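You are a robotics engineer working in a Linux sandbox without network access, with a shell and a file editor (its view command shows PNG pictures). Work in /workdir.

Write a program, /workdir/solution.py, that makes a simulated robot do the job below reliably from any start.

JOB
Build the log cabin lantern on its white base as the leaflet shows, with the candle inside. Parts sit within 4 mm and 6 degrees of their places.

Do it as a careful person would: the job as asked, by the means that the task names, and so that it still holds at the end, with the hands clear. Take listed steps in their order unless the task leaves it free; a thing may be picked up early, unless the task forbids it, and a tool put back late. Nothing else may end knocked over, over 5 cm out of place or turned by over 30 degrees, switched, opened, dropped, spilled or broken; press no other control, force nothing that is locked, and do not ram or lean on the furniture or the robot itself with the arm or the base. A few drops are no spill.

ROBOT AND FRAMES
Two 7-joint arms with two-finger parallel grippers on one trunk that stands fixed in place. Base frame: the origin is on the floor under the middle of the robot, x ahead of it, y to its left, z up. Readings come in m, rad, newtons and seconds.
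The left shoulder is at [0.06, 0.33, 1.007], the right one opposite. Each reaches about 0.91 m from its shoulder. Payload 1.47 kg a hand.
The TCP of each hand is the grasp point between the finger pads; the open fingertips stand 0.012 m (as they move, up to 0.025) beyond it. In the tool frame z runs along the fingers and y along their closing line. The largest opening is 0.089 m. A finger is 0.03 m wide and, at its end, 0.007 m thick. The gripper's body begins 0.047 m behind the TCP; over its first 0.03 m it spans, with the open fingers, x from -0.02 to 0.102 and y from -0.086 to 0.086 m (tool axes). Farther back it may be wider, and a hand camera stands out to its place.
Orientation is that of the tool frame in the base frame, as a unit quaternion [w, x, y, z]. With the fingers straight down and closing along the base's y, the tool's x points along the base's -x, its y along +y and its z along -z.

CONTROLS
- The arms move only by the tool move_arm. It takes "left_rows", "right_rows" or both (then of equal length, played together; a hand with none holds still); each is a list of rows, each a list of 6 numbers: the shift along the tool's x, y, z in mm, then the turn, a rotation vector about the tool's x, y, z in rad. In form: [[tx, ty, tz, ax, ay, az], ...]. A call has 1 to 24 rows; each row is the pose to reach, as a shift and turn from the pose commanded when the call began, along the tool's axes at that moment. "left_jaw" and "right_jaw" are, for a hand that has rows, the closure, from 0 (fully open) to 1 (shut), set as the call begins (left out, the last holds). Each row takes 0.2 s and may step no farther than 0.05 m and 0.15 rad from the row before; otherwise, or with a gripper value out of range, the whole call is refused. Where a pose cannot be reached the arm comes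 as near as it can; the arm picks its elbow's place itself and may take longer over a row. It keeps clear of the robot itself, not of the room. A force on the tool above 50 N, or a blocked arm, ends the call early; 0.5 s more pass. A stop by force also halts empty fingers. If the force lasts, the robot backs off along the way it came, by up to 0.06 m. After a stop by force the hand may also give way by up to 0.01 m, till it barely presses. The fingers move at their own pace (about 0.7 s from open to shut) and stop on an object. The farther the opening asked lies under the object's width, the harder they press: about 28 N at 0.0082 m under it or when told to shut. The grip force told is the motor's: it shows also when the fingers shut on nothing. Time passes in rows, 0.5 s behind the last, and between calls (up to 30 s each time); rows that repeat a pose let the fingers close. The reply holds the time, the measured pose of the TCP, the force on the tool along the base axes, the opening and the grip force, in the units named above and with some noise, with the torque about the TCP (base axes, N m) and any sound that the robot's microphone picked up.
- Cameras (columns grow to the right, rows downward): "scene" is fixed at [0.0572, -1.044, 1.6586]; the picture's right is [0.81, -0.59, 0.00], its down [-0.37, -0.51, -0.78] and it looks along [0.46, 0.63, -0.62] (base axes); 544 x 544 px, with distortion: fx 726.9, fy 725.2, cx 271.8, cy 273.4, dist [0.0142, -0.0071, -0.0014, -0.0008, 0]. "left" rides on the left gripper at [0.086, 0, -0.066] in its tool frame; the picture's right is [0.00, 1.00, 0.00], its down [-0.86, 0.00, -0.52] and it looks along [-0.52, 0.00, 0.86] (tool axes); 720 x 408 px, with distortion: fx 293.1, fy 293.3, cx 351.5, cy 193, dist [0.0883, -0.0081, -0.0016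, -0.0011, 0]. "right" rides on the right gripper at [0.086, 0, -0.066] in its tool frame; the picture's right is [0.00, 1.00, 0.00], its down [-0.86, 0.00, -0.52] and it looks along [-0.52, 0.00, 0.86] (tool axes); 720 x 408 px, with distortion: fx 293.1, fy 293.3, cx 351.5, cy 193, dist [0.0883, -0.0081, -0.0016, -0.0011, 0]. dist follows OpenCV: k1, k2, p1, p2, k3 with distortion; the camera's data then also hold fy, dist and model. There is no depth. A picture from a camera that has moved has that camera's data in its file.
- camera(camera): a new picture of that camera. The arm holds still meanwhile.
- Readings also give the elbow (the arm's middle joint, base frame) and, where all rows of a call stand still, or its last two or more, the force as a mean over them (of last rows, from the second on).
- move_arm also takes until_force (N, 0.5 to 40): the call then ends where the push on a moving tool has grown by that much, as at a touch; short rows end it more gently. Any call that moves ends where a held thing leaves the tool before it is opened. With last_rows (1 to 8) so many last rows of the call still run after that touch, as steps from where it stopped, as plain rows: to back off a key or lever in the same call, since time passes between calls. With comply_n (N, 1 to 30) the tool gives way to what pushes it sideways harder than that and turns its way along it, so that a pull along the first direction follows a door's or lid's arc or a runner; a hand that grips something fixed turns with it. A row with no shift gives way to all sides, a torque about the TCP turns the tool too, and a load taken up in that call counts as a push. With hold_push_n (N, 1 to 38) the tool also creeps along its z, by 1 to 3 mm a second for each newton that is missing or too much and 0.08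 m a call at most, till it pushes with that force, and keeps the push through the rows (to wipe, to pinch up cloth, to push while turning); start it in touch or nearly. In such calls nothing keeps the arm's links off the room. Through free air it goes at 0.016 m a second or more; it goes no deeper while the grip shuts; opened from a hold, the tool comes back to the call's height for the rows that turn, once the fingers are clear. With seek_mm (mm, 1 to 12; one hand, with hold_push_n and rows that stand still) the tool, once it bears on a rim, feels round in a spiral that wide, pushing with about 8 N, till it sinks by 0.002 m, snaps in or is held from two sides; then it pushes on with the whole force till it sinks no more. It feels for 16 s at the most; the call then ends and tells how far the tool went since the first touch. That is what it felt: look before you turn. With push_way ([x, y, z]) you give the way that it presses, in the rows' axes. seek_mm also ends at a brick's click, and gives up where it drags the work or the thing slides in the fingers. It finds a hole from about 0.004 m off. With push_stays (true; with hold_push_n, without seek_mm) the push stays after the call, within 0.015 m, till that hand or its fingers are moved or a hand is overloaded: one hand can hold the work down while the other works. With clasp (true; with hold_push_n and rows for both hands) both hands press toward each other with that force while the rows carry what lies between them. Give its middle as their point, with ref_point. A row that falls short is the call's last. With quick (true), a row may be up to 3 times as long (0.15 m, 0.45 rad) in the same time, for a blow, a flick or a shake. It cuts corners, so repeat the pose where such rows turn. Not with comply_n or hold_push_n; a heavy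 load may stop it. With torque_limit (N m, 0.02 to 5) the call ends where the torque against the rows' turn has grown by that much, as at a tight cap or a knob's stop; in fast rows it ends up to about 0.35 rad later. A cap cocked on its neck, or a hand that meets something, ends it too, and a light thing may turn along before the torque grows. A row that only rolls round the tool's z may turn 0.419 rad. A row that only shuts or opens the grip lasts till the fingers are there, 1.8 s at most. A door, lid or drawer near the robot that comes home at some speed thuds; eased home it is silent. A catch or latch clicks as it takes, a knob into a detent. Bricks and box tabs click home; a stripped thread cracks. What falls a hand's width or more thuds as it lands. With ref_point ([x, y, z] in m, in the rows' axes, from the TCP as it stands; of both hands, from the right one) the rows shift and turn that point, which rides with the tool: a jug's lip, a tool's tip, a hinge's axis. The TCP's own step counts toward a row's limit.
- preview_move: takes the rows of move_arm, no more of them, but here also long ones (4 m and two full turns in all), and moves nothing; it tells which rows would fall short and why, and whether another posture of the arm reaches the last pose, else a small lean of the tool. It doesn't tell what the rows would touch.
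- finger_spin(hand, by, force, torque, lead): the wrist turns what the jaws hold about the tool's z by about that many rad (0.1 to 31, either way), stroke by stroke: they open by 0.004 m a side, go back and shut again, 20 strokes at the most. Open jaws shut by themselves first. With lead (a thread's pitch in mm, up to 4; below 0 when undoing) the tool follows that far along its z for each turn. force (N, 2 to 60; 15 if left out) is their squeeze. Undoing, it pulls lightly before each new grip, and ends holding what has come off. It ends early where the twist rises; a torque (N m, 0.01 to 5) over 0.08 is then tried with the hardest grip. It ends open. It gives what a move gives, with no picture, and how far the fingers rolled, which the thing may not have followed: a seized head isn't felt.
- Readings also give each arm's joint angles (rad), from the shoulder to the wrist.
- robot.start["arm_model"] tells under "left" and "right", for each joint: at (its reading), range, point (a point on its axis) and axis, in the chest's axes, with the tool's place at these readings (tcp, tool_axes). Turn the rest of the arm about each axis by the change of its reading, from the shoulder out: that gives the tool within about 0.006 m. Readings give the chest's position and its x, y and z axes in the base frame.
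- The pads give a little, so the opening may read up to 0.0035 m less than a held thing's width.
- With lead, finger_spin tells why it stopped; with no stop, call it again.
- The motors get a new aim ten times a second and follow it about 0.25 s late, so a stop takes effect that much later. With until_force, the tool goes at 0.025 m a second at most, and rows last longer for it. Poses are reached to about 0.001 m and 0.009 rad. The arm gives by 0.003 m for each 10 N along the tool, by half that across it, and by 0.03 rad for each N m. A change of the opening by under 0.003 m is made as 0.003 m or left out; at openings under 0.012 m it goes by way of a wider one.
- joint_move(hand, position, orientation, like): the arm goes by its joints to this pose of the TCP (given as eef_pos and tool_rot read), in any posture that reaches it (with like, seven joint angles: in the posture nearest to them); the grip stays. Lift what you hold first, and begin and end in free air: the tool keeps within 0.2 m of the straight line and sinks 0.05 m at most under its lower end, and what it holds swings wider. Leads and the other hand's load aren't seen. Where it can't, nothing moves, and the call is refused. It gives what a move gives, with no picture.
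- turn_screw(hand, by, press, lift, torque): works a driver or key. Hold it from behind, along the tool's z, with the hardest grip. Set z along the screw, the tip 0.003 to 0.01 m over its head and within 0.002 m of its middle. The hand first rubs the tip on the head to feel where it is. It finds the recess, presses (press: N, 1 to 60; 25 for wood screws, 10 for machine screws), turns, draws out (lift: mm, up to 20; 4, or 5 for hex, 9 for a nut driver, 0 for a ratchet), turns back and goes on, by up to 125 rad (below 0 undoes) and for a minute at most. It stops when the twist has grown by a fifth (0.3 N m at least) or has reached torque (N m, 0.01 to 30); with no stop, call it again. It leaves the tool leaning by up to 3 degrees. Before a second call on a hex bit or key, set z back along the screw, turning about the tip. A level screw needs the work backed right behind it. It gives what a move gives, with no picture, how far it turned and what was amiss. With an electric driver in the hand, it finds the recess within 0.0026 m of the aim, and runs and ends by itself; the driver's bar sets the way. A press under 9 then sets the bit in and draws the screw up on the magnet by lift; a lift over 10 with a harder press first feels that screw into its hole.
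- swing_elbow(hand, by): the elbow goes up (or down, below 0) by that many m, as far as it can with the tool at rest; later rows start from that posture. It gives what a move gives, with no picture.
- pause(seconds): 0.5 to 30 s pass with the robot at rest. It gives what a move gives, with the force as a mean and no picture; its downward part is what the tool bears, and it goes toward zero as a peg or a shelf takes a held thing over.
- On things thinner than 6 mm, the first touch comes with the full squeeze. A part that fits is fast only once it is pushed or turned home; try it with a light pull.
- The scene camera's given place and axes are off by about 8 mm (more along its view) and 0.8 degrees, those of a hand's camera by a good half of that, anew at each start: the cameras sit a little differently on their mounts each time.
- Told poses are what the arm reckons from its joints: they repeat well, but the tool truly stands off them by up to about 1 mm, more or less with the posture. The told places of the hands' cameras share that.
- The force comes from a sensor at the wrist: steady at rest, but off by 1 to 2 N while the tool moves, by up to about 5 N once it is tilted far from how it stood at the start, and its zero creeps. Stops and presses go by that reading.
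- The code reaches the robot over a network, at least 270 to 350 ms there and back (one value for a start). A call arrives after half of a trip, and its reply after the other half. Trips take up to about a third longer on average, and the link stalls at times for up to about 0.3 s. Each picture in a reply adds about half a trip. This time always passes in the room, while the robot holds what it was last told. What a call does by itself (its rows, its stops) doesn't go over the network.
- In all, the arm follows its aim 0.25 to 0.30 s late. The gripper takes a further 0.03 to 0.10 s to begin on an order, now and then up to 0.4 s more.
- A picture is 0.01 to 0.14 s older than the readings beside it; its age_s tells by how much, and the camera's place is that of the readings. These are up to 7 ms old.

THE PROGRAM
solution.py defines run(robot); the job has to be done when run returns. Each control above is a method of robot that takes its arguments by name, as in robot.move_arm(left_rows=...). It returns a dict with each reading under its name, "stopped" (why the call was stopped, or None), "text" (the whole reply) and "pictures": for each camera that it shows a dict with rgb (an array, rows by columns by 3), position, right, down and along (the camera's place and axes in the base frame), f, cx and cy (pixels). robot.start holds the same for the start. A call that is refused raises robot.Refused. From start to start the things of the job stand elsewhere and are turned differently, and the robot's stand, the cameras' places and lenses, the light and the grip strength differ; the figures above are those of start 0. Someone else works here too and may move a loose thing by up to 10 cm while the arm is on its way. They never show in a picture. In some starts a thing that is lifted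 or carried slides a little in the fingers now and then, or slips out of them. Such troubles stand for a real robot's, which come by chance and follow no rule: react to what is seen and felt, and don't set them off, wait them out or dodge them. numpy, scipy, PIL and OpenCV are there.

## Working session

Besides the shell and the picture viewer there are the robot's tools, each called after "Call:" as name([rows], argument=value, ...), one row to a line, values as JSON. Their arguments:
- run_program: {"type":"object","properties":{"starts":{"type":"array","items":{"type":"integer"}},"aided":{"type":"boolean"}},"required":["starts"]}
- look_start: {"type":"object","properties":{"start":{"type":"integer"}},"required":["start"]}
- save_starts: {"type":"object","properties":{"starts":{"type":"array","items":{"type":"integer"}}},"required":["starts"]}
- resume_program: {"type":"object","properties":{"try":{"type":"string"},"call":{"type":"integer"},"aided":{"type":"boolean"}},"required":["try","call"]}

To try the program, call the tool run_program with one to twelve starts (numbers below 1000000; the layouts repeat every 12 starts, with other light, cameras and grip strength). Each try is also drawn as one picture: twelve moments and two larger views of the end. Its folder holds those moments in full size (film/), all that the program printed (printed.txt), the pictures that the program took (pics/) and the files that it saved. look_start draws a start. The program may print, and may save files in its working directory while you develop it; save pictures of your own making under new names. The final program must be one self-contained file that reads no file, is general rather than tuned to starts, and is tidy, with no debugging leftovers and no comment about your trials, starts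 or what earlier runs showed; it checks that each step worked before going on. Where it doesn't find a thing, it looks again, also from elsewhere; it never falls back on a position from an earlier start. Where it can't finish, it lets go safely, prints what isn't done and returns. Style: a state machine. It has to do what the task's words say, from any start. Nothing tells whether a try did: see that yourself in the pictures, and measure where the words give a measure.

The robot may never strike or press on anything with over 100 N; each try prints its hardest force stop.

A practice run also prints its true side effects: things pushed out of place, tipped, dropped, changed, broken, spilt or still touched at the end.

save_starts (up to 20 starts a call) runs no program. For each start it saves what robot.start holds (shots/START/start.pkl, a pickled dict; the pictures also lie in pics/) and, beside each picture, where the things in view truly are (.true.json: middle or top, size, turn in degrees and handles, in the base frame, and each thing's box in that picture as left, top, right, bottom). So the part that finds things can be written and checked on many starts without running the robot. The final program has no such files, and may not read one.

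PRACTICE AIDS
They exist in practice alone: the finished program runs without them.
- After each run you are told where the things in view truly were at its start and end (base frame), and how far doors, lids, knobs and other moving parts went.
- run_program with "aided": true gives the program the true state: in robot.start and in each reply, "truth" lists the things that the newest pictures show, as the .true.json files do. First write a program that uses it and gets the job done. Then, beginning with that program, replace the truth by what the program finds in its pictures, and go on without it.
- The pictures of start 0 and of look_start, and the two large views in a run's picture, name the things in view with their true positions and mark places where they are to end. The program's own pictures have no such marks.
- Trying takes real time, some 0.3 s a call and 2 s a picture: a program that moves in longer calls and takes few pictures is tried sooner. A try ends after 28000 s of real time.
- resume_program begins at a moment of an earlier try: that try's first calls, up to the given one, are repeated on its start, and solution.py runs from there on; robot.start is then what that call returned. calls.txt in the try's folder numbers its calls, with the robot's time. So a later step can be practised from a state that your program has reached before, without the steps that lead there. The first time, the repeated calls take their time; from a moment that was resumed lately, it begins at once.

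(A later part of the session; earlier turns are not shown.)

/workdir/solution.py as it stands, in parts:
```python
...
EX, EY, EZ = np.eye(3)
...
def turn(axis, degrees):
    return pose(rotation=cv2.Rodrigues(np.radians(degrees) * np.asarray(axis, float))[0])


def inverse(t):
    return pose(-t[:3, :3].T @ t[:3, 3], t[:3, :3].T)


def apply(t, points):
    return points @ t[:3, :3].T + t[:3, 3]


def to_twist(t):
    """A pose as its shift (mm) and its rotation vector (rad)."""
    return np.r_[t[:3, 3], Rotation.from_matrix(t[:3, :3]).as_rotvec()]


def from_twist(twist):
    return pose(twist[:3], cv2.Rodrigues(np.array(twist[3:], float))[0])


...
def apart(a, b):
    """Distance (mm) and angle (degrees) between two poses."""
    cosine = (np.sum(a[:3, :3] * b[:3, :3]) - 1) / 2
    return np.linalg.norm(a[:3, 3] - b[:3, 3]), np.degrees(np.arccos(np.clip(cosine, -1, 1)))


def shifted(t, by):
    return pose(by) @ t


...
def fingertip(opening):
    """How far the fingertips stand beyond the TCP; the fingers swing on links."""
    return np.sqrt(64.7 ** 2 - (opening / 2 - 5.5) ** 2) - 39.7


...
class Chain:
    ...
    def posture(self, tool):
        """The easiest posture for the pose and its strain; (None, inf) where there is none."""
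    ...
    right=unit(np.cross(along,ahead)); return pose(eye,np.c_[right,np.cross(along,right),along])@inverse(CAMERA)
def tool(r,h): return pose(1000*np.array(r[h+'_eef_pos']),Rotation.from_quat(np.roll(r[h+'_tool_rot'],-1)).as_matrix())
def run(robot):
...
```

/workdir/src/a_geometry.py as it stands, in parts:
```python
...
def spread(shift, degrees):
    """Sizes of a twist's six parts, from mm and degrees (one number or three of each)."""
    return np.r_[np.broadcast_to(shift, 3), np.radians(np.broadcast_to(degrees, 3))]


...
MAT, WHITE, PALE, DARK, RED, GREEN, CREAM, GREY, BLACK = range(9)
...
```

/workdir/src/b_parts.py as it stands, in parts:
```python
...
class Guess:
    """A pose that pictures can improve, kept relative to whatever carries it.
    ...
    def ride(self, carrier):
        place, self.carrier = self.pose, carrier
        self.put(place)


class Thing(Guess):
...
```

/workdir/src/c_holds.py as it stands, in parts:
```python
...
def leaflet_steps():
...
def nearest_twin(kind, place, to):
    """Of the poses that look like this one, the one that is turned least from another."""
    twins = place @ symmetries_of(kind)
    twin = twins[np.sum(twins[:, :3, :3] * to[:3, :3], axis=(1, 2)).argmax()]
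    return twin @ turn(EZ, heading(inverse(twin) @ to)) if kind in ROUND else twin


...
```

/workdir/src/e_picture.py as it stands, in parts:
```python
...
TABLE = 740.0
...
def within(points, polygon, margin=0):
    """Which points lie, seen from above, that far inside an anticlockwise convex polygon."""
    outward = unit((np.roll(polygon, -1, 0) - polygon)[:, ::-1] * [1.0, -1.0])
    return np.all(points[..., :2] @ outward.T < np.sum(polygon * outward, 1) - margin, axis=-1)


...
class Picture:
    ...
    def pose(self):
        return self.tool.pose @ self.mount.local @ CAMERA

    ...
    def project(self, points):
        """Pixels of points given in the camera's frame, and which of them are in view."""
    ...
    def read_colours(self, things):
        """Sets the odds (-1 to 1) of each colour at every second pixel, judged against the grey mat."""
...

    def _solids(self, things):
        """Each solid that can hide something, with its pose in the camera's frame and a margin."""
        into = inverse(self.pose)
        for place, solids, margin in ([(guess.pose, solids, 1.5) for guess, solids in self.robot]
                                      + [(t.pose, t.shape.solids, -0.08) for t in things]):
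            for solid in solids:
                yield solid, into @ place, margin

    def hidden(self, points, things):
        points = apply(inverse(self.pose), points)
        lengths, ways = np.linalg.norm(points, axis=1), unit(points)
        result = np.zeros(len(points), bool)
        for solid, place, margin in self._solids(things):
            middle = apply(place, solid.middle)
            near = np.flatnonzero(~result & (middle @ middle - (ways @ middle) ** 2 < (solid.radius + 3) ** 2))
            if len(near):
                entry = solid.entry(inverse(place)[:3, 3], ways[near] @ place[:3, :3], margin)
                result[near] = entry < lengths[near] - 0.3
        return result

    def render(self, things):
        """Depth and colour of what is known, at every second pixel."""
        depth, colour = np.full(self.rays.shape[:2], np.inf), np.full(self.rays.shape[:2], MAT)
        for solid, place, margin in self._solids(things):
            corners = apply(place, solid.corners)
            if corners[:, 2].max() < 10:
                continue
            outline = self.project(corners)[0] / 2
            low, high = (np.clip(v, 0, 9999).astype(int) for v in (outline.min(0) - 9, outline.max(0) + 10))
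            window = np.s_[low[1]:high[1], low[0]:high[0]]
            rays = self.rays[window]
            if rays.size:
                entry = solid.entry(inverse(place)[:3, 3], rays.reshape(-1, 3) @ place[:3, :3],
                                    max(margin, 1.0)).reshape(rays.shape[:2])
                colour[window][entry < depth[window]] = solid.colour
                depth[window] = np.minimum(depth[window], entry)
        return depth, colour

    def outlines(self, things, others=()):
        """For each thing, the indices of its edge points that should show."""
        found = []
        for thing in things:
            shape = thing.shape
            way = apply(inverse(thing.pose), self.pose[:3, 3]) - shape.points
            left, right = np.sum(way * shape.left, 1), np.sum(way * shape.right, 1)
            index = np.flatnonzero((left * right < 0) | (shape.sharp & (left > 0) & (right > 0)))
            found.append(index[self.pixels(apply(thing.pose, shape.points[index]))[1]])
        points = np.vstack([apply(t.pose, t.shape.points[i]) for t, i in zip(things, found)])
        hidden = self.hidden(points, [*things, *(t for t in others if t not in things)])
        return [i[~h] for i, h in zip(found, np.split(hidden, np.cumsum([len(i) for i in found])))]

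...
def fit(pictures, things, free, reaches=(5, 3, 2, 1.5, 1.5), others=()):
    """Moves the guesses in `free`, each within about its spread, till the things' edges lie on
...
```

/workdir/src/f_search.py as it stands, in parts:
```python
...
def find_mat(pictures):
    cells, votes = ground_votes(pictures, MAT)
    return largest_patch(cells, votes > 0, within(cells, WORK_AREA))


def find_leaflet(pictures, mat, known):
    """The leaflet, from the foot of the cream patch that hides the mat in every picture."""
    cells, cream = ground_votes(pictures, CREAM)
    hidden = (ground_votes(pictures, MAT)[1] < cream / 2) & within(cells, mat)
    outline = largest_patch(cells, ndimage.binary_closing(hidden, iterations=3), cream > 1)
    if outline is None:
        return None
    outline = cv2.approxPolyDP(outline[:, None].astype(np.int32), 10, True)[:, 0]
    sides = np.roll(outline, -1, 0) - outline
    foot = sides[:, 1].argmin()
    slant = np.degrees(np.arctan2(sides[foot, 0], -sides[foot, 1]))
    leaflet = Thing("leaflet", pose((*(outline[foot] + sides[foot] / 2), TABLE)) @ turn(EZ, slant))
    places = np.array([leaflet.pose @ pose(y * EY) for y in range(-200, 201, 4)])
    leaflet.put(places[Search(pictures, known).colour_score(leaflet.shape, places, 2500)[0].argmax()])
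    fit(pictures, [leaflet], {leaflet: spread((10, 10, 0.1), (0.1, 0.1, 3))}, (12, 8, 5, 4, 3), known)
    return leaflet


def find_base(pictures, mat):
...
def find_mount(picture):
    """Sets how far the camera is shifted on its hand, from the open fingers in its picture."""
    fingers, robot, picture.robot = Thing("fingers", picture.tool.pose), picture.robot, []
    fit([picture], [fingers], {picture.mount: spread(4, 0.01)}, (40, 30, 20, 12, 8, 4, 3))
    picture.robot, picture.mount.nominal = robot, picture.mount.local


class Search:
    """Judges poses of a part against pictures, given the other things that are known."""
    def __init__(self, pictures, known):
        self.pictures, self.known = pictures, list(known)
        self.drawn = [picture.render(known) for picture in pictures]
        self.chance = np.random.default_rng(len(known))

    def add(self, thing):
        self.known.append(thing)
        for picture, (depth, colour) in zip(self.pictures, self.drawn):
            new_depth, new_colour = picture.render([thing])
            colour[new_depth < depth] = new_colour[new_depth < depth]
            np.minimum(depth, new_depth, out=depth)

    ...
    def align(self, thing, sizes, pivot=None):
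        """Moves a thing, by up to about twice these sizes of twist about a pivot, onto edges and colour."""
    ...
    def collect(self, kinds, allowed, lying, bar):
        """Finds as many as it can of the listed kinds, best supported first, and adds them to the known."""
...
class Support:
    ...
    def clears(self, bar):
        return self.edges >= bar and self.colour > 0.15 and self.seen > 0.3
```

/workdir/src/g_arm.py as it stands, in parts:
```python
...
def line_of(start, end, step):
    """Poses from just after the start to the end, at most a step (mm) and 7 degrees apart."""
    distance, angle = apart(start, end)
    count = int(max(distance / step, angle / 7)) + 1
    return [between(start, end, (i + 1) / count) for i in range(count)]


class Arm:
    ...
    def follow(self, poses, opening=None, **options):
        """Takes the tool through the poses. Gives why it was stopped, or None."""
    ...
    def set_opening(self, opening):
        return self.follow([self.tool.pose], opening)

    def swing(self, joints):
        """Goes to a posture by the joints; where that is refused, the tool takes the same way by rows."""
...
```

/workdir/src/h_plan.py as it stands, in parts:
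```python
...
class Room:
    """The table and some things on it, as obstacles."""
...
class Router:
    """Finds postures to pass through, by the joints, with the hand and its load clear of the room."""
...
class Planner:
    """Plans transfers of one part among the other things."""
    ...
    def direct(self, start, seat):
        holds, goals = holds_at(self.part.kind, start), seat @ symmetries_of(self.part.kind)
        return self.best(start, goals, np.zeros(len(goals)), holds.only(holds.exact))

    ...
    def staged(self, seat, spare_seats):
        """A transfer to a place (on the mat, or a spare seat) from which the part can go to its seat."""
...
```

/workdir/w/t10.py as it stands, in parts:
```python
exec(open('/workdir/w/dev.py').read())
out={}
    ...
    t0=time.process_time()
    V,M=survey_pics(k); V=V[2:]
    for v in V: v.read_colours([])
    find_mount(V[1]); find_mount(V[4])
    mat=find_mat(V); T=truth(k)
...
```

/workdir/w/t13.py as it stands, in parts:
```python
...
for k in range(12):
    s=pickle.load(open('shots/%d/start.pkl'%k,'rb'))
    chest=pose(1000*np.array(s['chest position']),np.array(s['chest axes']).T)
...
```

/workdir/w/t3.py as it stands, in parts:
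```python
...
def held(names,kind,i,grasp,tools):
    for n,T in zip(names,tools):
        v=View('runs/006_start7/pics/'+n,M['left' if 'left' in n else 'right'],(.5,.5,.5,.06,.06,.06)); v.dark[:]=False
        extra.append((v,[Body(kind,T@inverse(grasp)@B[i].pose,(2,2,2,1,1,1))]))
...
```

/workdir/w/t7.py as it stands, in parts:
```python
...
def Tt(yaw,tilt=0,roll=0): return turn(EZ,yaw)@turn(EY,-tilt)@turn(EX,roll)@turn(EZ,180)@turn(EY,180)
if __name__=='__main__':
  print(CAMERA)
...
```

```bash
cd /workdir && python3 - <<'E'
s=open('src/e_picture.py').read()
old=s[s.index('    def _solids(self, things):'):s.index('    def hidden(self')]
new='''    def _solids(self, things):
        """Each solid that can hide something, with its pose in the camera's frame, a margin and its owner."""
        into = inverse(self.pose)
        for place, solids, margin, owner in ([(guess.pose, solids, 1.5, -1) for guess, solids in self.robot]
                                             + [(t.pose, t.shape.solids, -0.08, i) for i, t in enumerate(things)]):
            for solid in solids:
                yield solid, into @ place, margin, owner

'''
s=s.replace(old,new)
s=s.replace('''        for solid, place, margin in self._solids(things):
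            middle =''','''        for solid, place, margin, _ in self._solids(things):
            middle =''')
old=s[s.index('    def render(self, things):'):s.index('    def outlines(self')]
new='''    def render(self, things):
        """Depth, colour and owner (an index into the things) of what is known, at every second pixel."""
        depth, colour, owner = (np.full(self.rays.shape[:2], value) for value in (np.inf, MAT, -1))
        for solid, place, margin, index in self._solids(things):
            corners = apply(place, solid.corners)
            if corners[:, 2].max() < 10:
                continue
            outline = self.project(corners)[0] / 2
            low, high = (np.clip(v, 0, 9999).astype(int) for v in (outline.min(0) - 9, outline.max(0) + 10))
            window = np.s_[low[1]:high[1], low[0]:high[0]]
            rays = self.rays[window]
            if rays.size:
                entry = solid.entry(inverse(place)[:3, 3], rays.reshape(-1, 3) @ place[:3, :3],
                                    max(margin, 0.6)).reshape(rays.shape[:2])
                nearer = entry < depth[window]
                depth[window][nearer], colour[window][nearer], owner[window][nearer] = entry[nearer], solid.colour, index
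        return depth, colour, owner

    def agreement(self, things):
        """For each thing: the sum of the odds of its colours where it should show, and that area."""
        _, colour, owner = self.render(things)
        shown = (owner >= 0) & (colour != MAT)
        odds = np.take_along_axis(self.odds, colour[None], 0)[0]
        return np.array([np.bincount(owner[shown], weights, len(things)) for weights in (odds[shown], None)])

'''
s=s.replace(old,new)
open('src/e_picture.py','w').write(s)
s=open('src/f_search.py').read()
s=s.replace("[picture.render(known) for picture in pictures]","[picture.render(known)[:2] for picture in pictures]")
s=s.replace("new_depth, new_colour = picture.render([thing])","new_depth, new_colour, _ = picture.render([thing])")
s=s.replace("ndimage.binary_closing(hidden, iterations=3), cream > 1)","ndimage.binary_closing(hidden, iterations=3), cream > 0)")
open('src/f_search.py','w').write(s)
E
cat > src/i_job.py <<'E'


# --------------------------------------------------------------------------------------
# The job: a state machine. Each state does its step, checks it and gives the next state
# --------------------------------------------------------------------------------------

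HOVER = 17  # how high over its seat a part is lined up
FLAT = spread((1.5, 1.5, 0.15), (0.1, 0.1, 1.5))
FREE = spread(1.0, (3, 1, 1))
SEATED = spread((0.5, 0.5, 0.2), (0.4, 0.15, 0.3))
SLIDE = spread((3, 0.2, 3), (0.7, 5, 0.5))


class Stuck(Exception):
    """The job cannot go on."""


def misfit(part, place):
    """How far (mm, degrees) a part is from a place, whichever way round it lies."""
    twin = nearest_twin(part.kind, place, part.pose)
    return np.linalg.norm(part.middle - apply(twin, part.shape.middle)), apart(twin, part.pose)[1]


class Job:
    def __init__(self, robot):
        self.robot = robot
        self.arms = [Arm(robot, "left"), Arm(robot, "right")]
        self.steps = leaflet_steps()
        self.seats = [seat for step in self.steps for seat in step]
        self.base, self.mat, self.leaflet = None, None, None
        self.loose, self.lost = [], []
        self.seat, self.plan, self.held, self.final = None, None, None, False
        self.tries = dict.fromkeys(self.seats, 0)

    def run(self):
        state = self.survey
        try:
            while state:
                state = state()
        except (Stuck, self.robot.Refused) as trouble:
            print("Stopped:", trouble)
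            self.let_go()
        missing = [seat.kind for seat in self.seats if seat.part is None]
        print("Not in place: " + ", ".join(missing) if missing else "The lantern is built.")

    # What is known ---------------------------------------------------------------------

    @property
    def seated(self):
        return [seat.part for seat in self.seats if seat.part]

    @property
    def things(self):
        return [thing for thing in (self.base, self.leaflet, *self.seated, *self.loose) if thing]

    def besides(self, part):
        return [thing for thing in self.things if thing is not part]

    def other(self, arm):
        return self.arms[arm is self.arms[0]]

    def place_of(self, seat):
        """The seat's pose, shifted and turned as the parts that bear it are."""
        place, points, shifts = self.base.pose @ seat.local, [], []
        for under in (under for under in seat.on if under.part):
            meant = nearest_twin(under.kind, self.base.pose @ under.local, under.part.pose)
            points.append(apply(inverse(place), under.part.middle) * EX)
            moved = apply(under.part.pose @ inverse(meant), apply(place, points[-1]))
            shifts.append(apply(inverse(place), moved) - points[-1])
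        if not points:
            return place
        share = 0.5 if seat.kind.endswith("log") else 1.0
        yaw = (shifts[0][1] - shifts[-1][1]) / (points[0][0] - points[-1][0]) if len(points) > 1 else 0
        return place @ from_twist(share * np.r_[np.mean(shifts, axis=0)[:2], 0, 0, 0, yaw])

    def on_mat(self, points):
        result = within(points, self.mat)
        if self.leaflet:
            footprint = apply(self.leaflet.pose, np.array([(12, -215, 0), (400, -215, 0), (400, 215, 0), (12, 215, 0)]))
            result &= ~within(points, footprint[:, :2])
        return result

    def lose(self, part):
        part.ride(None)
        for seat in self.seats:
            seat.part = None if seat.part is part else seat.part
        self.loose = [thing for thing in self.loose if thing is not part]
        self.lost.append(part)
        self.held = None if self.held is part else self.held

    # Moving and looking ------------------------------------------------------------------

    def travel(self, arm, joints):
        """Takes the arm to a posture by a free way. Gives whether it got there."""
        load = self.held if self.held and self.held.carrier is arm.grip else None
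        route = Router(Room(self.besides(load)), arm, load).route(arm.joints, joints)
        if route is None:
            return False
        for stop in route:
            if arm.swing(stop):
                return False
        return apart(arm.tool.pose, arm.chain.place(joints)[0])[0] < 12

    def park(self, arm):
        if apart(arm.tool.pose, arm.park)[0] > 20:
            for _ in range(3):
                if self.travel(arm, arm.chain.posture(arm.park, arm.joints, 0.1)[0]):
                    return
                arm.go(shifted(arm.tool.pose, (-10, 0, 40)), 4, until_force=10)
            raise Stuck(f"the {arm.name} arm cannot get out of the way")

    def look_from(self, arm, views):
        """Pictures from those of the views (eye, target, yaw) that the arm can get to."""
        self.park(self.other(arm))
        pictures = []
        for view in views:
            joints = arm.chain.posture(arm.view(*view), arm.joints, 0.1)[0]
            if joints is not None and self.travel(arm, joints):
                pictures.append(arm.look(self.other(arm)))
                pictures[-1].read_colours(self.things)
        return pictures

    def look_all_over(self, arm, shift=0):
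        side, y = arm.side, 35 * (arm.side - 1) + shift
        return self.look_from(arm, [((520, 300 * side + y, 1060), (570, 300 * side + y, TABLE), 0),
                                    ((700, 430 * side + y, 1020), (720, 300 * side + y, TABLE), -70 * side),
                                    ((660, 390 * side + y, 1060), (750, 380 * side + y, TABLE), 0),
                                    ((640, 130 * side + y, 1020), (730, 80 * side + y, TABLE), -20 * side)])

    def look_round(self, point):
        """Pictures of a point from two sides."""
        arm = self.arms[point[1] < -30]
        eye = np.array([np.clip(point[0] - 70, 480, 690), point[1], 1050])
        return self.look_from(arm, [(eye + (0, 40 * arm.side, 0), point, 0),
                                    (eye + (40, 130 * arm.side, -10), point, -60 * arm.side)])

    def sharpen(self, pictures, reaches=(5, 3, 2, 1.5)):
        """Fits the hands' poses and all known things to the pictures."""
        free = {picture.tool: spread(1.0, 0.12) for picture in pictures}
        free[self.base] = spread((1, 1, 0.1), (0.03, 0.03, 0.3))
        free.update({part: SEATED for part in self.seated})
        for part in self.loose:
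            free[part] = FLAT if part.pose[2, 2] > 0.9995 and part.pose[2, 3] < TABLE + 1 else FREE
        if self.held:
            free.update({self.held: spread(0.2, (1, 0.1, 0.1)), self.held.carrier: SLIDE})
        fit(pictures, self.besides(self.leaflet), free, reaches, self.things)

    def check_neighbours(self, pictures):
        """Counts as lost the loose parts that should show in the pictures and do not."""
        things = self.things
        odds, areas = sum(picture.agreement(things) for picture in pictures)
        for thing, total, area in zip(things, odds, areas):
            if thing in self.loose and thing is not self.held and area > 120 and total < -0.1 * area:
                self.lose(thing)

    def observe(self, arm, part, sizes, pivot=None):
        """Takes a picture and fits everything to it. Gives the support of one part, which may
        be off by about these sizes of twist about the pivot."""
        picture = arm.look(self.other(arm))
        picture.read_colours(self.things)
        self.sharpen([picture])
        search = Search([picture], self.besides(part))
        support, place = search.support(part), part.pose
        for scale in (1, 2.5):
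            if support.edges > 0.6:
                break
            trial = Thing(part.kind, place)
            search.align(trial, scale * sizes, pivot)
            fit([picture], [trial], {trial: spread(0.5, 0.7)}, (3, 2, 1.5), search.known)
            if search.support(trial).worth > support.worth + 0.04:
                part.put(trial.pose)
                self.sharpen([picture], (3, 2, 1.5))
                support = search.support(part)
        self.check_neighbours([picture])
        return support

    def observe_held(self):
        arm, part = self.plan.arm, self.held
        return self.observe(arm, part, spread((3, 0.1, 3), (1, 4, 0.3)), inverse(part.local))

    # States -----------------------------------------------------------------------------

    def survey(self):
        """Finds the cameras' true places, the mat, the base, the leaflet and the parts."""
        pictures = []
        for shift in (0, 50, -50):
            for arm in self.arms:
                new = self.look_all_over(arm, shift)
                if new and not shift:
                    find_mount(new[len(new) // 2])
                pictures += new
            self.mat = find_mat(pictures)
            self.base = None if self.mat is None else find_base(pictures, self.mat)
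            if self.base:
                break
        else:
            raise Stuck("the base was not found")
        mounts = {arm.mount: spread((0.1, 0.1, 0.5), 0.5) for arm in self.arms}
        fit(pictures, [self.base], {**mounts, self.base: spread((8, 8, 0.3), (0.05, 0.05, 3))}, (6, 5, 4, 3, 2))
        self.leaflet = find_leaflet(pictures, self.mat, [self.base])
        self.lost = [Thing(seat.kind, self.base.pose) for seat in self.seats]
        for _ in range(4):
            self.gather(pictures, "upright", 0.55)
            free = {arm.mount: spread((0.3, 0.3, 0.5), 0.5) for arm in self.arms}
            free.update({picture.tool: spread(0.7, 0.08) for picture in pictures})
            free.update({thing: FLAT for thing in self.besides(self.leaflet)})
            fit(pictures, self.besides(self.leaflet), free, (4, 3, 2, 1.5), self.things)
            if not self.lost:
                break
        return self.choose

    def gather(self, pictures, lying, bar):
        """Finds lost parts in the pictures."""
        for found in Search(pictures, self.things).collect([part.kind for part in self.lost], self.on_mat, lying, bar):
            kin = [part for part in self.lost if part.kind == found.kind]
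            self.lost.remove(min(kin, key=lambda part: np.linalg.norm(part.middle - found.middle)))
            self.loose.append(found)

    def search(self):
        """Looks for the lost parts: round where they last were, then all over the table."""
        tours = [lambda: self.look_round(self.lost[0].middle)]
        tours += [lambda shift=shift: [p for arm in self.arms for p in self.look_all_over(arm, shift)]
                  for shift in (40, -40)]
        for tour in tours:
            pictures = tour()
            self.check_neighbours(pictures)
            self.sharpen(pictures)
            for lying in ("upright", "fallen", "upright", "fallen", "piled", "piled"):
                self.gather(pictures, lying, 0.52)
                if not self.lost:
                    return self.choose
        raise Stuck("not found: " + ", ".join(part.kind for part in self.lost))

    def choose(self):
        """Picks the next seat in the leaflet's order, a part for it and a way to get it there."""
        if self.lost:
            return self.search
        empty = next(filter(None, ([seat for seat in step if not seat.part] for step in self.steps)), None)
        if not empty:
            return self.finish
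        self.seat = max(empty, key=lambda seat: round(self.place_of(seat)[0, 3] / 30))
        self.tries[self.seat] += 1
        if self.tries[self.seat] > 10:
            raise Stuck(f"the {self.seat.kind} does not get to its seat")
        place = self.place_of(self.seat)
        planners = [Planner(self.arms, part, self.besides(part), self.mat)
                    for part in self.loose if part.kind == self.seat.kind]
        plans = [planner.direct(planner.part.pose, place) for planner in planners]
        self.final = any(plans)
        if not self.final:
            spare = [self.place_of(seat) for seat in empty if seat is not self.seat and seat.kind == "board"]
            plans = [planner.staged(place, spare) for planner in planners]
        if not any(plans):
            raise Stuck(f"no way was found to bring a {self.seat.kind} to its seat")
        self.plan = min(filter(None, plans), key=lambda plan: plan.cost)
        return self.approach

    def approach(self):
        """Brings the hand near the part, and sees whether that still lies where it was."""
        plan, arm, part = self.plan, self.plan.arm, self.plan.part
        self.park(self.other(arm))
        if not self.travel(arm, plan.pick.empty_joints):
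            self.park(arm)
            return self.choose
        planned = plan.pick.tool @ inverse(plan.hold)
        support = self.observe(arm, part, spread((3, 3, 0), (0, 0, 2)))
        if support.seen > 0.2 and not support.clears(0.35) and part in self.loose:
            self.lose(part)
        distance, angle = apart(planned, part.pose)
        return self.choose if self.lost or distance > 4 or angle > 4 else self.grasp

    def grasp(self):
        plan, arm, part = self.plan, self.plan.arm, self.plan.part
        tool = part.pose @ plan.hold
        above = tool @ inverse(plan.pick.tool) @ plan.pick.empty
        wait = 2 + int(abs(arm.opening - plan.width - PLAY) / 20)
        arm.follow([above] * wait + line_of(above, tool, 3.5), plan.width + PLAY, until_force=8)
        if apart(arm.tool.pose, tool)[0] < 3:
            arm.set_opening(0)
            if abs(arm.opening + 0.4 - plan.width) < 2.5:
                arm.grip.local = pose((0, 0, fingertip(plan.width) - 8))
                part.put(arm.tool.pose @ inverse(plan.hold))
                part.ride(arm.grip)
                self.held = part
                return self.carry
            arm.set_opening(plan.width + PLAY)
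        arm.go(above, 10)
        self.lose(part)
        return self.search

    def holding(self):
        return self.plan.arm.opening > 0.5 * self.plan.width

    def carry(self):
        plan, arm = self.plan, self.plan.arm
        arm.go(shifted(arm.tool.pose, LIFT * EZ), 8)
        arrived = self.holding() and self.travel(arm, plan.drop.loaded_joints)
        if not self.holding():
            return self.dropped
        return self.line_up if arrived else self.put_back

    def dropped(self):
        self.lose(self.held)
        return self.search

    def goal(self):
        """The tool's pose at which the held part, as it lies in the fingers, is at its goal."""
        place = self.place_of(self.seat) if self.final else self.plan.goal
        in_hand = inverse(self.plan.arm.tool.pose) @ self.held.pose
        return nearest_twin(self.held.kind, place, self.held.pose) @ inverse(in_hand)

    def line_up(self):
        """Sees how the part lies in the fingers, and brings it right over its goal."""
        arm = self.plan.arm
        for _ in range(5):
            self.observe_held()
            over = shifted(self.goal(), HOVER * EZ)
            distance, angle = apart(arm.tool.pose, over)
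            if distance < 1.8 and angle < 0.8:
                return self.lower
            above = shifted(over, max(arm.tool.pose[2, 3] - over[2, 3], 0) * EZ)
            arm.follow(line_of(arm.tool.pose, above, 8) + line_of(above, over, 4), until_force=8)
            if not self.holding():
                return self.dropped
        return self.put_back

    def lower(self):
        """Lowers the part till it bears, trying a little to the sides where it catches."""
        arm, height = self.plan.arm, HOVER
        for x, y, yaw in ((0, 0, 0), (0, 0.8, 0), (0, -0.8, 0), (0, 0, 0.6), (0, 0, -0.6), (1.2, 0, 0), (-1.2, 0, 0)):
            in_hand = inverse(arm.tool.pose) @ self.held.pose
            tool = self.goal() @ in_hand @ pose((x, y, 0)) @ turn(EZ, yaw) @ inverse(in_hand)
            top = shifted(tool, height * EZ)
            if height != HOVER:
                arm.follow([shifted(arm.tool.pose, 3 * EZ), top])
            arm.follow([top] + line_of(top, shifted(tool, -2.5 * EZ), 1.5), until_force=5)
            if not self.holding():
                return self.dropped
            height = arm.tool.pose[2, 3] - tool[2, 3]
            if height < 1.5:
                return self.release
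            height += 3.5
        arm.go(shifted(self.goal(), LIFT * EZ), 6)
        self.tries[self.seat] += 1
        return self.line_up if self.tries[self.seat] < 5 else self.put_back

    def put_back(self):
        """Takes the held part back to where it came from."""
        plan, arm = self.plan, self.plan.arm
        if not self.travel(arm, plan.pick.loaded_joints):
            if not self.holding():
                return self.dropped
            raise Stuck(f"the {self.held.kind} cannot be taken back")
        plan.goal, plan.drop, self.final = plan.pick.tool @ inverse(plan.hold), plan.pick, False
        self.observe_held()
        arm.go(shifted(self.goal(), -3 * EZ), 2, until_force=5)
        return self.release

    def release(self):
        """Lets go, backs off, and sees whether the part lies as it should."""
        plan, arm, part = self.plan, self.plan.arm, self.held
        place = nearest_twin(part.kind, self.place_of(self.seat) if self.final else plan.goal, part.pose)
        arm.set_opening(plan.width + PLAY)
        self.held = None
        part.ride(None)
        part.put(place)
        arm.go(shifted(arm.tool.pose, plan.drop.empty[:3, 3] - plan.drop.tool[:3, 3]), 8)
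        if self.final:
            self.loose.remove(part)
            self.seat.part = part
            part.ride(self.base)
        support = self.observe(arm, part, spread(2, 2))
        distance, angle = misfit(part, place)
        if part not in self.lost and (distance > 3 or angle > 4 or (support.seen > 0.2 and support.edges < 0.3)):
            self.lose(part)
        return self.choose

    def finish(self):
        for arm in self.arms:
            self.park(arm)

    def let_go(self):
        """Sets down what is held, and takes the hands away."""
        try:
            if self.held:
                arm = self.plan.arm
                arm.go(shifted(arm.tool.pose, (TABLE - self.held.middle[2]) * EZ), 3, until_force=5)
                arm.set_opening(self.plan.width + PLAY)
                self.held.ride(None)
                self.held = None
                arm.go(shifted(arm.tool.pose, LIFT * EZ), 8)
            self.finish()
        except (Stuck, self.robot.Refused) as trouble:
            print("The hands could not be parked:", trouble)


def run(robot):
    Job(robot).run()
E
mkdir -p dev && cat > dev/hooks.py <<'E'


# ---- development hooks ----
import pickle as _pk, time as _tm, traceback as _tb
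np.set_printoptions(precision=1, suppress=True, linewidth=200, legacy='1.25')
_LOG = open('log.txt', 'w'); _STATE = {'t': 0, 'n': 0}; _SNAP = []
def _log(*a): print('%4d %3d' % (_STATE['t'], _STATE['n']), *a, file=_LOG, flush=True)
def _tw(t): return to_twist(t) * [1, 1, 1, 57.3, 57.3, 57.3]
class _Robot:
    def __init__(s, r): s.r = r; s.start = r.start; s.Refused = r.Refused
    def __getattr__(s, name):
        def call(**kw):
            try: rep = getattr(s.r, name)(**kw)
            except s.r.Refused as e: _log('   REFUSED', name, str(e)[:200]); raise
            _STATE['n'] += 1; _STATE['t'] = rep.get('t', _STATE['t'])
            if name != 'camera':
                h = kw.get('hand') or ('left' if 'left_rows' in kw else 'right')
                odd = [l for l in rep['text'].split('\n') if any(w in l for w in ('reach', 'sound', 'Sound', 'short', 'thud', 'heard'))]
                _log('   ', name[:4], h[0], len(kw.get(h + '_rows', [])), 1000 * np.array(rep[h + '_eef_pos']), 'F', np.array(rep[h + '_force']), 'w%.1f' % (1000 * rep[h + '_grip_width']), (rep['stopped'] or '')[:90], *[o[:150] for o in odd])
            return rep
        return call
def _wrap_state(name):
    f = getattr(Job, name)
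    def g(self):
        t0 = _tm.process_time(); _log(name.upper()); nxt = f(self)
        if name == 'choose' and nxt is not None and nxt.__name__ == 'approach':
            p = self.plan
            _log('  plan', p.part.kind, p.part.pose[:3, 3], 'final' if self.final else 'STAGE', p.goal[:3, 3], p.arm.name, 'z', np.round(10 * p.pick.tool[:3, 2]), np.round(10 * p.drop.tool[:3, 2]), 'w', p.width, 'at', p.hold[:3, 3], 'cost %.1f cpu %.1f' % (p.cost, _tm.process_time() - t0))
        if name == 'survey': _log('  survey', len(self.loose), [t.kind for t in self.lost], self.leaflet and self.leaflet.pose[:2, 3], [_tw(a.mount.local) for a in self.arms], 'cpu %.1f' % (_tm.process_time() - t0))
        if name == 'release' and self.seat.part: _log('  seated', self.seat.kind, _tw(inverse(nearest_twin(self.seat.kind, self.seat.local, self.seat.part.local)) @ self.seat.part.local))
        if name == 'choose': _pk.dump(_state(self), open('state_%03d.pkl' % _STATE['n'], 'wb'))
        return nxt
    g.__name__ = name; setattr(Job, name, g)
def _state(j):
    return dict(base=j.base.pose, leaflet=j.leaflet and j.leaflet.pose, mat=j.mat, loose=[(t.kind, t.pose) for t in j.loose], lost=[(t.kind, t.pose) for t in j.lost],
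                seats=[s.part and s.part.local for s in j.seats], mounts=[a.mount.local for a in j.arms], joints=[a.joints for a in j.arms], tools=[a.tool.pose for a in j.arms], openings=[a.opening for a in j.arms])
for _n in [n for n in 'survey search choose approach grasp carry dropped line_up lower put_back release finish inspect'.split() if hasattr(Job, n)]: _wrap_state(_n)
_look = Arm.look
def _look2(self, other):
    p = _look(self, other); p.n = _STATE['n']; p.hand = self.name; p.opening = self.opening; return p
Arm.look = _look2
_sharpen = Job.sharpen
def _snap(self, pictures):
    for p in pictures: _SNAP.append(dict(n=p.n, hand=p.hand, told=p.tool.carrier.pose, tool=p.tool.local, mount=p.mount.local, opening=p.opening, things=[(t.kind, t.pose) for t in self.things], held=self.held and self.things.index(self.held)))
    _pk.dump(_SNAP, open('snaps.pkl', 'wb'))
_observe = Job.observe
def _observe2(self, arm, part, *a, **k):
    before = inverse(arm.tool.pose) @ part.pose if part is self.held else part.pose; lost = list(self.lost); pics = []
    look = arm.look; arm.look = lambda o: (pics.append(look(o)), pics[-1])[1]
    s = _observe(self, arm, part, *a, **k); del arm.look
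    after = inverse(arm.tool.pose) @ part.pose if part is self.held else part.pose
    _log('  see', part.kind, 'e%.2f c%.2f s%.2f' % (s.edges, s.colour, s.seen), 'moved', _tw(inverse(before) @ after), 'slack', arm.tool.pose[:3, 3] - arm.tool.carrier.pose[:3, 3], *['LOST ' + t.kind for t in self.lost if t not in lost])
    _snap(self, pics); return s
Job.observe = _observe2
_gather = Job.gather
def _gather2(self, pictures, lying, bar):
    n = len(self.loose); _gather(self, pictures, lying, bar)
    _log('  gather', lying, [(t.kind, t.pose[:3, 3], round(t.pose[2, 2], 2)) for t in self.loose[n:]] if len(self.loose) - n < 4 else len(self.loose) - n); _snap(self, pictures)
Job.gather = _gather2
_route = Router.route
def _route2(self, a, b):
    t0 = _tm.process_time(); r = _route(self, a, b)
    if r is None or _tm.process_time() - t0 > 2: _log('  route', r and len(r), 'gaps %.1f %.1f cpu %.1f' % (self.gap(a), self.gap(b), _tm.process_time() - t0), a, b)
    return r
Router.route = _route2
def run(robot):
    job = Job(_Robot(robot))
    try: job.run()
    except Exception: _log(_tb.format_exc()); print(_tb.format_exc()[-600:])
E
cat > mk.sh <<'E'
#!/bin/bash
cd /workdir; if [ "$1" = final ]; then cat src/*.py > solution.py; else cat src/*.py dev/hooks.py $1 > solution.py; fi; python3 -c "import ast;ast.parse(open('solution.py').read())"
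E
chmod +x mk.sh
cat > w/t14.py <<'E'
# offline planning of the whole job on surveyed layouts
exec(open('/workdir/w/dev.py').read())
S=pickle.load(open('w/layouts.pkl','rb'))
class R:
    Refused=KeyError
def job_of(k):
    r=R(); r.start=pickle.load(open('shots/%d/start.pkl'%(k%12),'rb')); j=Job(r)
    bs,j.mat=S[k]; T=[Thing(a,b) for a,b in bs]
    j.base=T[0]; j.leaflet=T[1]; j.loose=T[2:]
    for a in j.arms: a.joints=a.chain.posture(a.park)[0]; a.tool=Guess(a.park)
    return j
if __name__=='__main__':
  for k in map(int,sys.argv[1:]):
    j=job_of(k); print('layout',k%12)
    while True:
        t0=time.process_time()
        try: st=j.choose()
        except Stuck as e: print('STUCK',e); break
        if st.__name__=='finish': break
        p=j.plan; a=p.arm; t1=time.process_time(); o=j.other(a); o.joints=o.chain.posture(o.park)[0]
        r1=Router(Room(j.things),a).route(a.joints,p.pick.empty_joints)
        a.opening=p.width; a.tool=Guess(p.pick.tool)
        r2=Router(Room(j.besides(p.part)),a,p.part).route(p.pick.loaded_joints,p.drop.loaded_joints)
        print('  %-9s %s %s z'%(p.part.kind,p.part.pose[:2,3].round(),'   ' if j.final else 'STG'),a.name[0],np.round(10*p.pick.tool[:3,2]),np.round(10*p.drop.tool[:3,2]),'w',p.width,p.hold[:3,3].round(),'c%.1f st %.1f %.1f dq%.1f'%(p.cost,p.pick.strain,p.drop.strain,np.abs(p.pick.loaded_joints-p.drop.loaded_joints).max()),r1 and len(r1),r2 and len(r2),'cpu %.1f %.1f'%(t1-t0,time.process_time()-t1),'' if j.final else p.goal[:3,3].round())
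        a.joints=p.drop.empty_joints; a.opening=p.width+PLAY
        p.part.put(p.goal)
        if j.final: j.loose.remove(p.part); j.seat.part=p.part; p.part.ride(j.base)
E
sed -i 's/V,M=survey_pics(k); V=V\[2:\]/V,M=survey_pics(k)/; s/find_mount(V\[1\]); find_mount(V\[4\])/find_mount(V[3]); find_mount(V[6])/' w/t10.py
export OMP_NUM_THREADS=1 OPENBLAS_NUM_THREADS=1; python3 w/t10.py 12 13 14 15 16 17 > w/o1.txt & python3 w/t10.py 18 19 20 21 22 23 > w/o2.txt; wait; cat w/o1.txt w/o2.txt | cut -c1-90
python3 -c "
import pickle
S={**pickle.load(open('w/sur_12.pkl','rb')),**pickle.load(open('w/sur_18.pkl','rb'))}
pickle.dump({k:(v[2],v[3]) for k,v in S.items()},open('w/layouts.pkl','wb'))"; python3 w/t14.py 12
```

```text
12 t3.0 left 6 left 0 [] maxerr 1.8 t16.8 [-0.1 -0.  -0.6 -0.3 -0.   0. ] [ 0.3  0.4 -1.9 
13 t3.2 left 7 left 2 left 2 left 1 left 1 ['chimney'] maxerr 1.7 t22.4 [ 0.   0.1 -0.3  0
14 t2.9 left 5 left 0 [] maxerr 1.5 t15.0 [ 0.1  0.  -0.6  0.7  0.3  0.1] [ 0.3  0.2 -1.4 
15 t3.0 left 8 left 2 left 2 left 1 left 1 ['tree'] maxerr 1.7 t21.4 [-0.1 -0.  -0.1 -0.1 
16 t2.9 left 8 left 1 left 0 [] maxerr 1.7 t17.7 [-0.  -0.1 -0.8 -0.3 -0.5 -0.5] [ 0.4  0.
17 t3.0 left 3 left 0 [] maxerr 1.4 t13.9 [-0.   0.1 -0.7 -0.1 -0.2 -0.1] [ 0.3  0.2 -1.1 
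18 t3.1 left 4 left 1 left 0 [] maxerr 1.2 t16.7 [-0.   0.2  0.2 -0.5 -0.   0.6] [ 0.3  0.
19 t3.0 left 3 left 0 [] maxerr 1.9 t15.7 [ 0.  -0.1 -0.3  0.1  0.2 -0. ] [ 0.1  0.1 -1.2 
20 t2.8 left 7 left 2 left 0 [] maxerr 1.5 t19.3 [-0.   0.1 -0.6  0.4 -0.   0.1] [ 0.2  0.
21 t3.2 left 5 left 2 left 1 left 0 [] maxerr 1.2 t19.2 [-0.  -0.1 -0.7 -0.  -0.1  0.2] [ 
22 t2.8 left 6 left 0 [] maxerr 1.3 t14.9 [ 0.1  0.  -0.7  0.5 -0.2 -0.2] [ 0.2  0.2 -1.2 
23 t2.9 left 5 left 1 left 0 [] maxerr 1.2 t16.6 [ 0.  -0.  -0.6 -0.4 -0.1  0.1] [-0.   0.
layout 0
  candle    [554.  69.]     z r [  1.   1. -10.] [  1.   1. -10.] w 38 [ 2.  2. 32.] c0.1 st 0.0 0.0 dq0.5 1 1 cpu 0.1 0.1 
  dark log  [651. 216.]     z r [ 1.  6. -8.] [ 0.  6. -8.] w 22.8 [-26.   2.  32.] c1.0 st 0.1 0.1 dq0.5 2 3 cpu 0.2 0.4 
  dark log  [793. 248.]     z l [  2.  -2. -10.] [  2.  -2. -10.] w 22.8 [-4. -4. 32.] c0.9 st 0.0 0.0 dq0.7 1 3 cpu 0.0 0.2 
  short log [ 579. -232.]     z r [ 3. -0. -9.] [ 3.  0. -9.] w 22.8 [-6. -0. 30.] c0.2 st 0.0 0.0 dq1.1 1 1 cpu 0.1 0.2 
  short log [ 582. -291.]     z r [  2.  -0. -10.] [  2.   0. -10.] w 22.8 [-3. -0. 28.] c0.1 st 0.0 0.0 dq0.8 1 1 cpu 0.1 0.1 
  pale log  [747. 215.]     z l [ 1. -6. -8.] [ 1. -6. -8.] w 22.8 [26.  2. 32.] c0.9 st 0.0 0.1 dq0.4 1 2 cpu 0.1 0.1 
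  pale log  [703. 227.]     z l [  0.  -2. -10.] [  0.  -2. -10.] w 22.8 [ 3.  0. 28.] c0.0 st 0.0 0.0 dq0.5 3 2 cpu 0.1 0.2 
  short log [ 594. -354.]     z r [ 3.  1. -9.] [ 3.  0. -9.] w 22.8 [ 6.  0. 30.] c0.3 st 0.0 0.0 dq1.4 1 2 cpu 0.0 0.2 
  short log [ 584. -411.]     z r [  2.  -0. -10.] [  2.   0. -10.] w 22.8 [-3. -0. 28.] c0.1 st 0.0 0.0 dq1.0 2 1 cpu 0.0 0.1 
  pale log  [535. 221.]     z r [-0.  6. -8.] [ 0.  6. -8.] w 22.8 [26. -2. 32.] c1.0 st 0.2 0.1 dq0.6 3 2 cpu 0.0 0.4 
  pale log  [589. 234.]     z l [ -0.  -2. -10.] [  0.  -2. -10.] w 22.8 [ 3.  0. 28.] c0.1 st 0.0 0.0 dq0.8 1 2 cpu 0.0 0.2 
  gable     [643. 363.]     z l [  3.   0. -10.] [  3.   0. -10.] w 22.2 [ 4.  0. 56.] c0.1 st 0.0 0.0 dq0.9 3 1 cpu 0.1 0.2 
  gable     [ 766. -525.]     z r [  2.   1. -10.] [  3.   0. -10.] w 22.2 [ 4.  0. 56.] c0.2 st 0.0 0.0 dq1.2 1 1 cpu 0.0 0.1 
  ridge     [ 918. -342.] STG z r [ 9. -1. -5.] [ 2. -8. -5.] w 8 [ -3. -11.  52.] c7.0 st 1.2 0.1 dq1.0 2 1 cpu 0.8 0.1 [ 780. -540.  740.]
  ridge     [ 780. -540.]     z r [ 3.  2. -9.] [-0.  3. -9.] w 18 [24.  0. 34.] c0.5 st 0.0 0.2 dq0.7 3 2 cpu 0.0 0.3 
  board     [542. -84.] STG z r [ -0.   2. -10.] [ 5.  2. -8.] w 14.0 [ 1.  0. 41.] c18.8 st 0.0 0.0 dq0.7 2 2 cpu 1.8 0.4 [668. -25. 848.]
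  board     [668. -25.]     z l [ 3. -9.  2.] [ 3. -9. -2.] w 5.6 [-114.   -3.   10.] c15.7 st 0.2 0.0 dq1.5 1 3 cpu 0.1 0.3 
  board     [ 739. -358.]     z r [  0.   2. -10.] [ 5.  2. -8.] w 14.0 [ 1.  0. 41.] c0.2 st 0.0 0.0 dq1.1 1 3 cpu 0.0 0.3 
  tree      [ 617. -465.]     z r [ 2.  3. -9.] [ 2.  3. -9.] w 34 [ 5. -1. 59.] c0.2 st 0.0 0.0 dq0.9 3 1 cpu 0.4 0.2 
  chimney   [835. 414.]     z l [ 3.  0. -9.] [ 3.  0. -9.] w 28.6 [ 3.  5. 51.] c0.2 st 0.0 0.0 dq0.6 1 1 cpu 0.0 0.1 
  tree      [ 535. -523.]     z r [ -1.   2. -10.] [ -1.   2. -10.] w 34 [ 1. -3. 58.] c0.1 st 0.0 0.0 dq0.9 1 1 cpu 0.1 0.0 /workdir/src/c_holds.py:60: RuntimeWarning: Mean of empty slice.
  point = points[np.abs(short) < 0.55].mean(0)
numpy/_core/_methods.py:136: RuntimeWarning: invalid value encountered in divide
  ret = um.true_divide(
```

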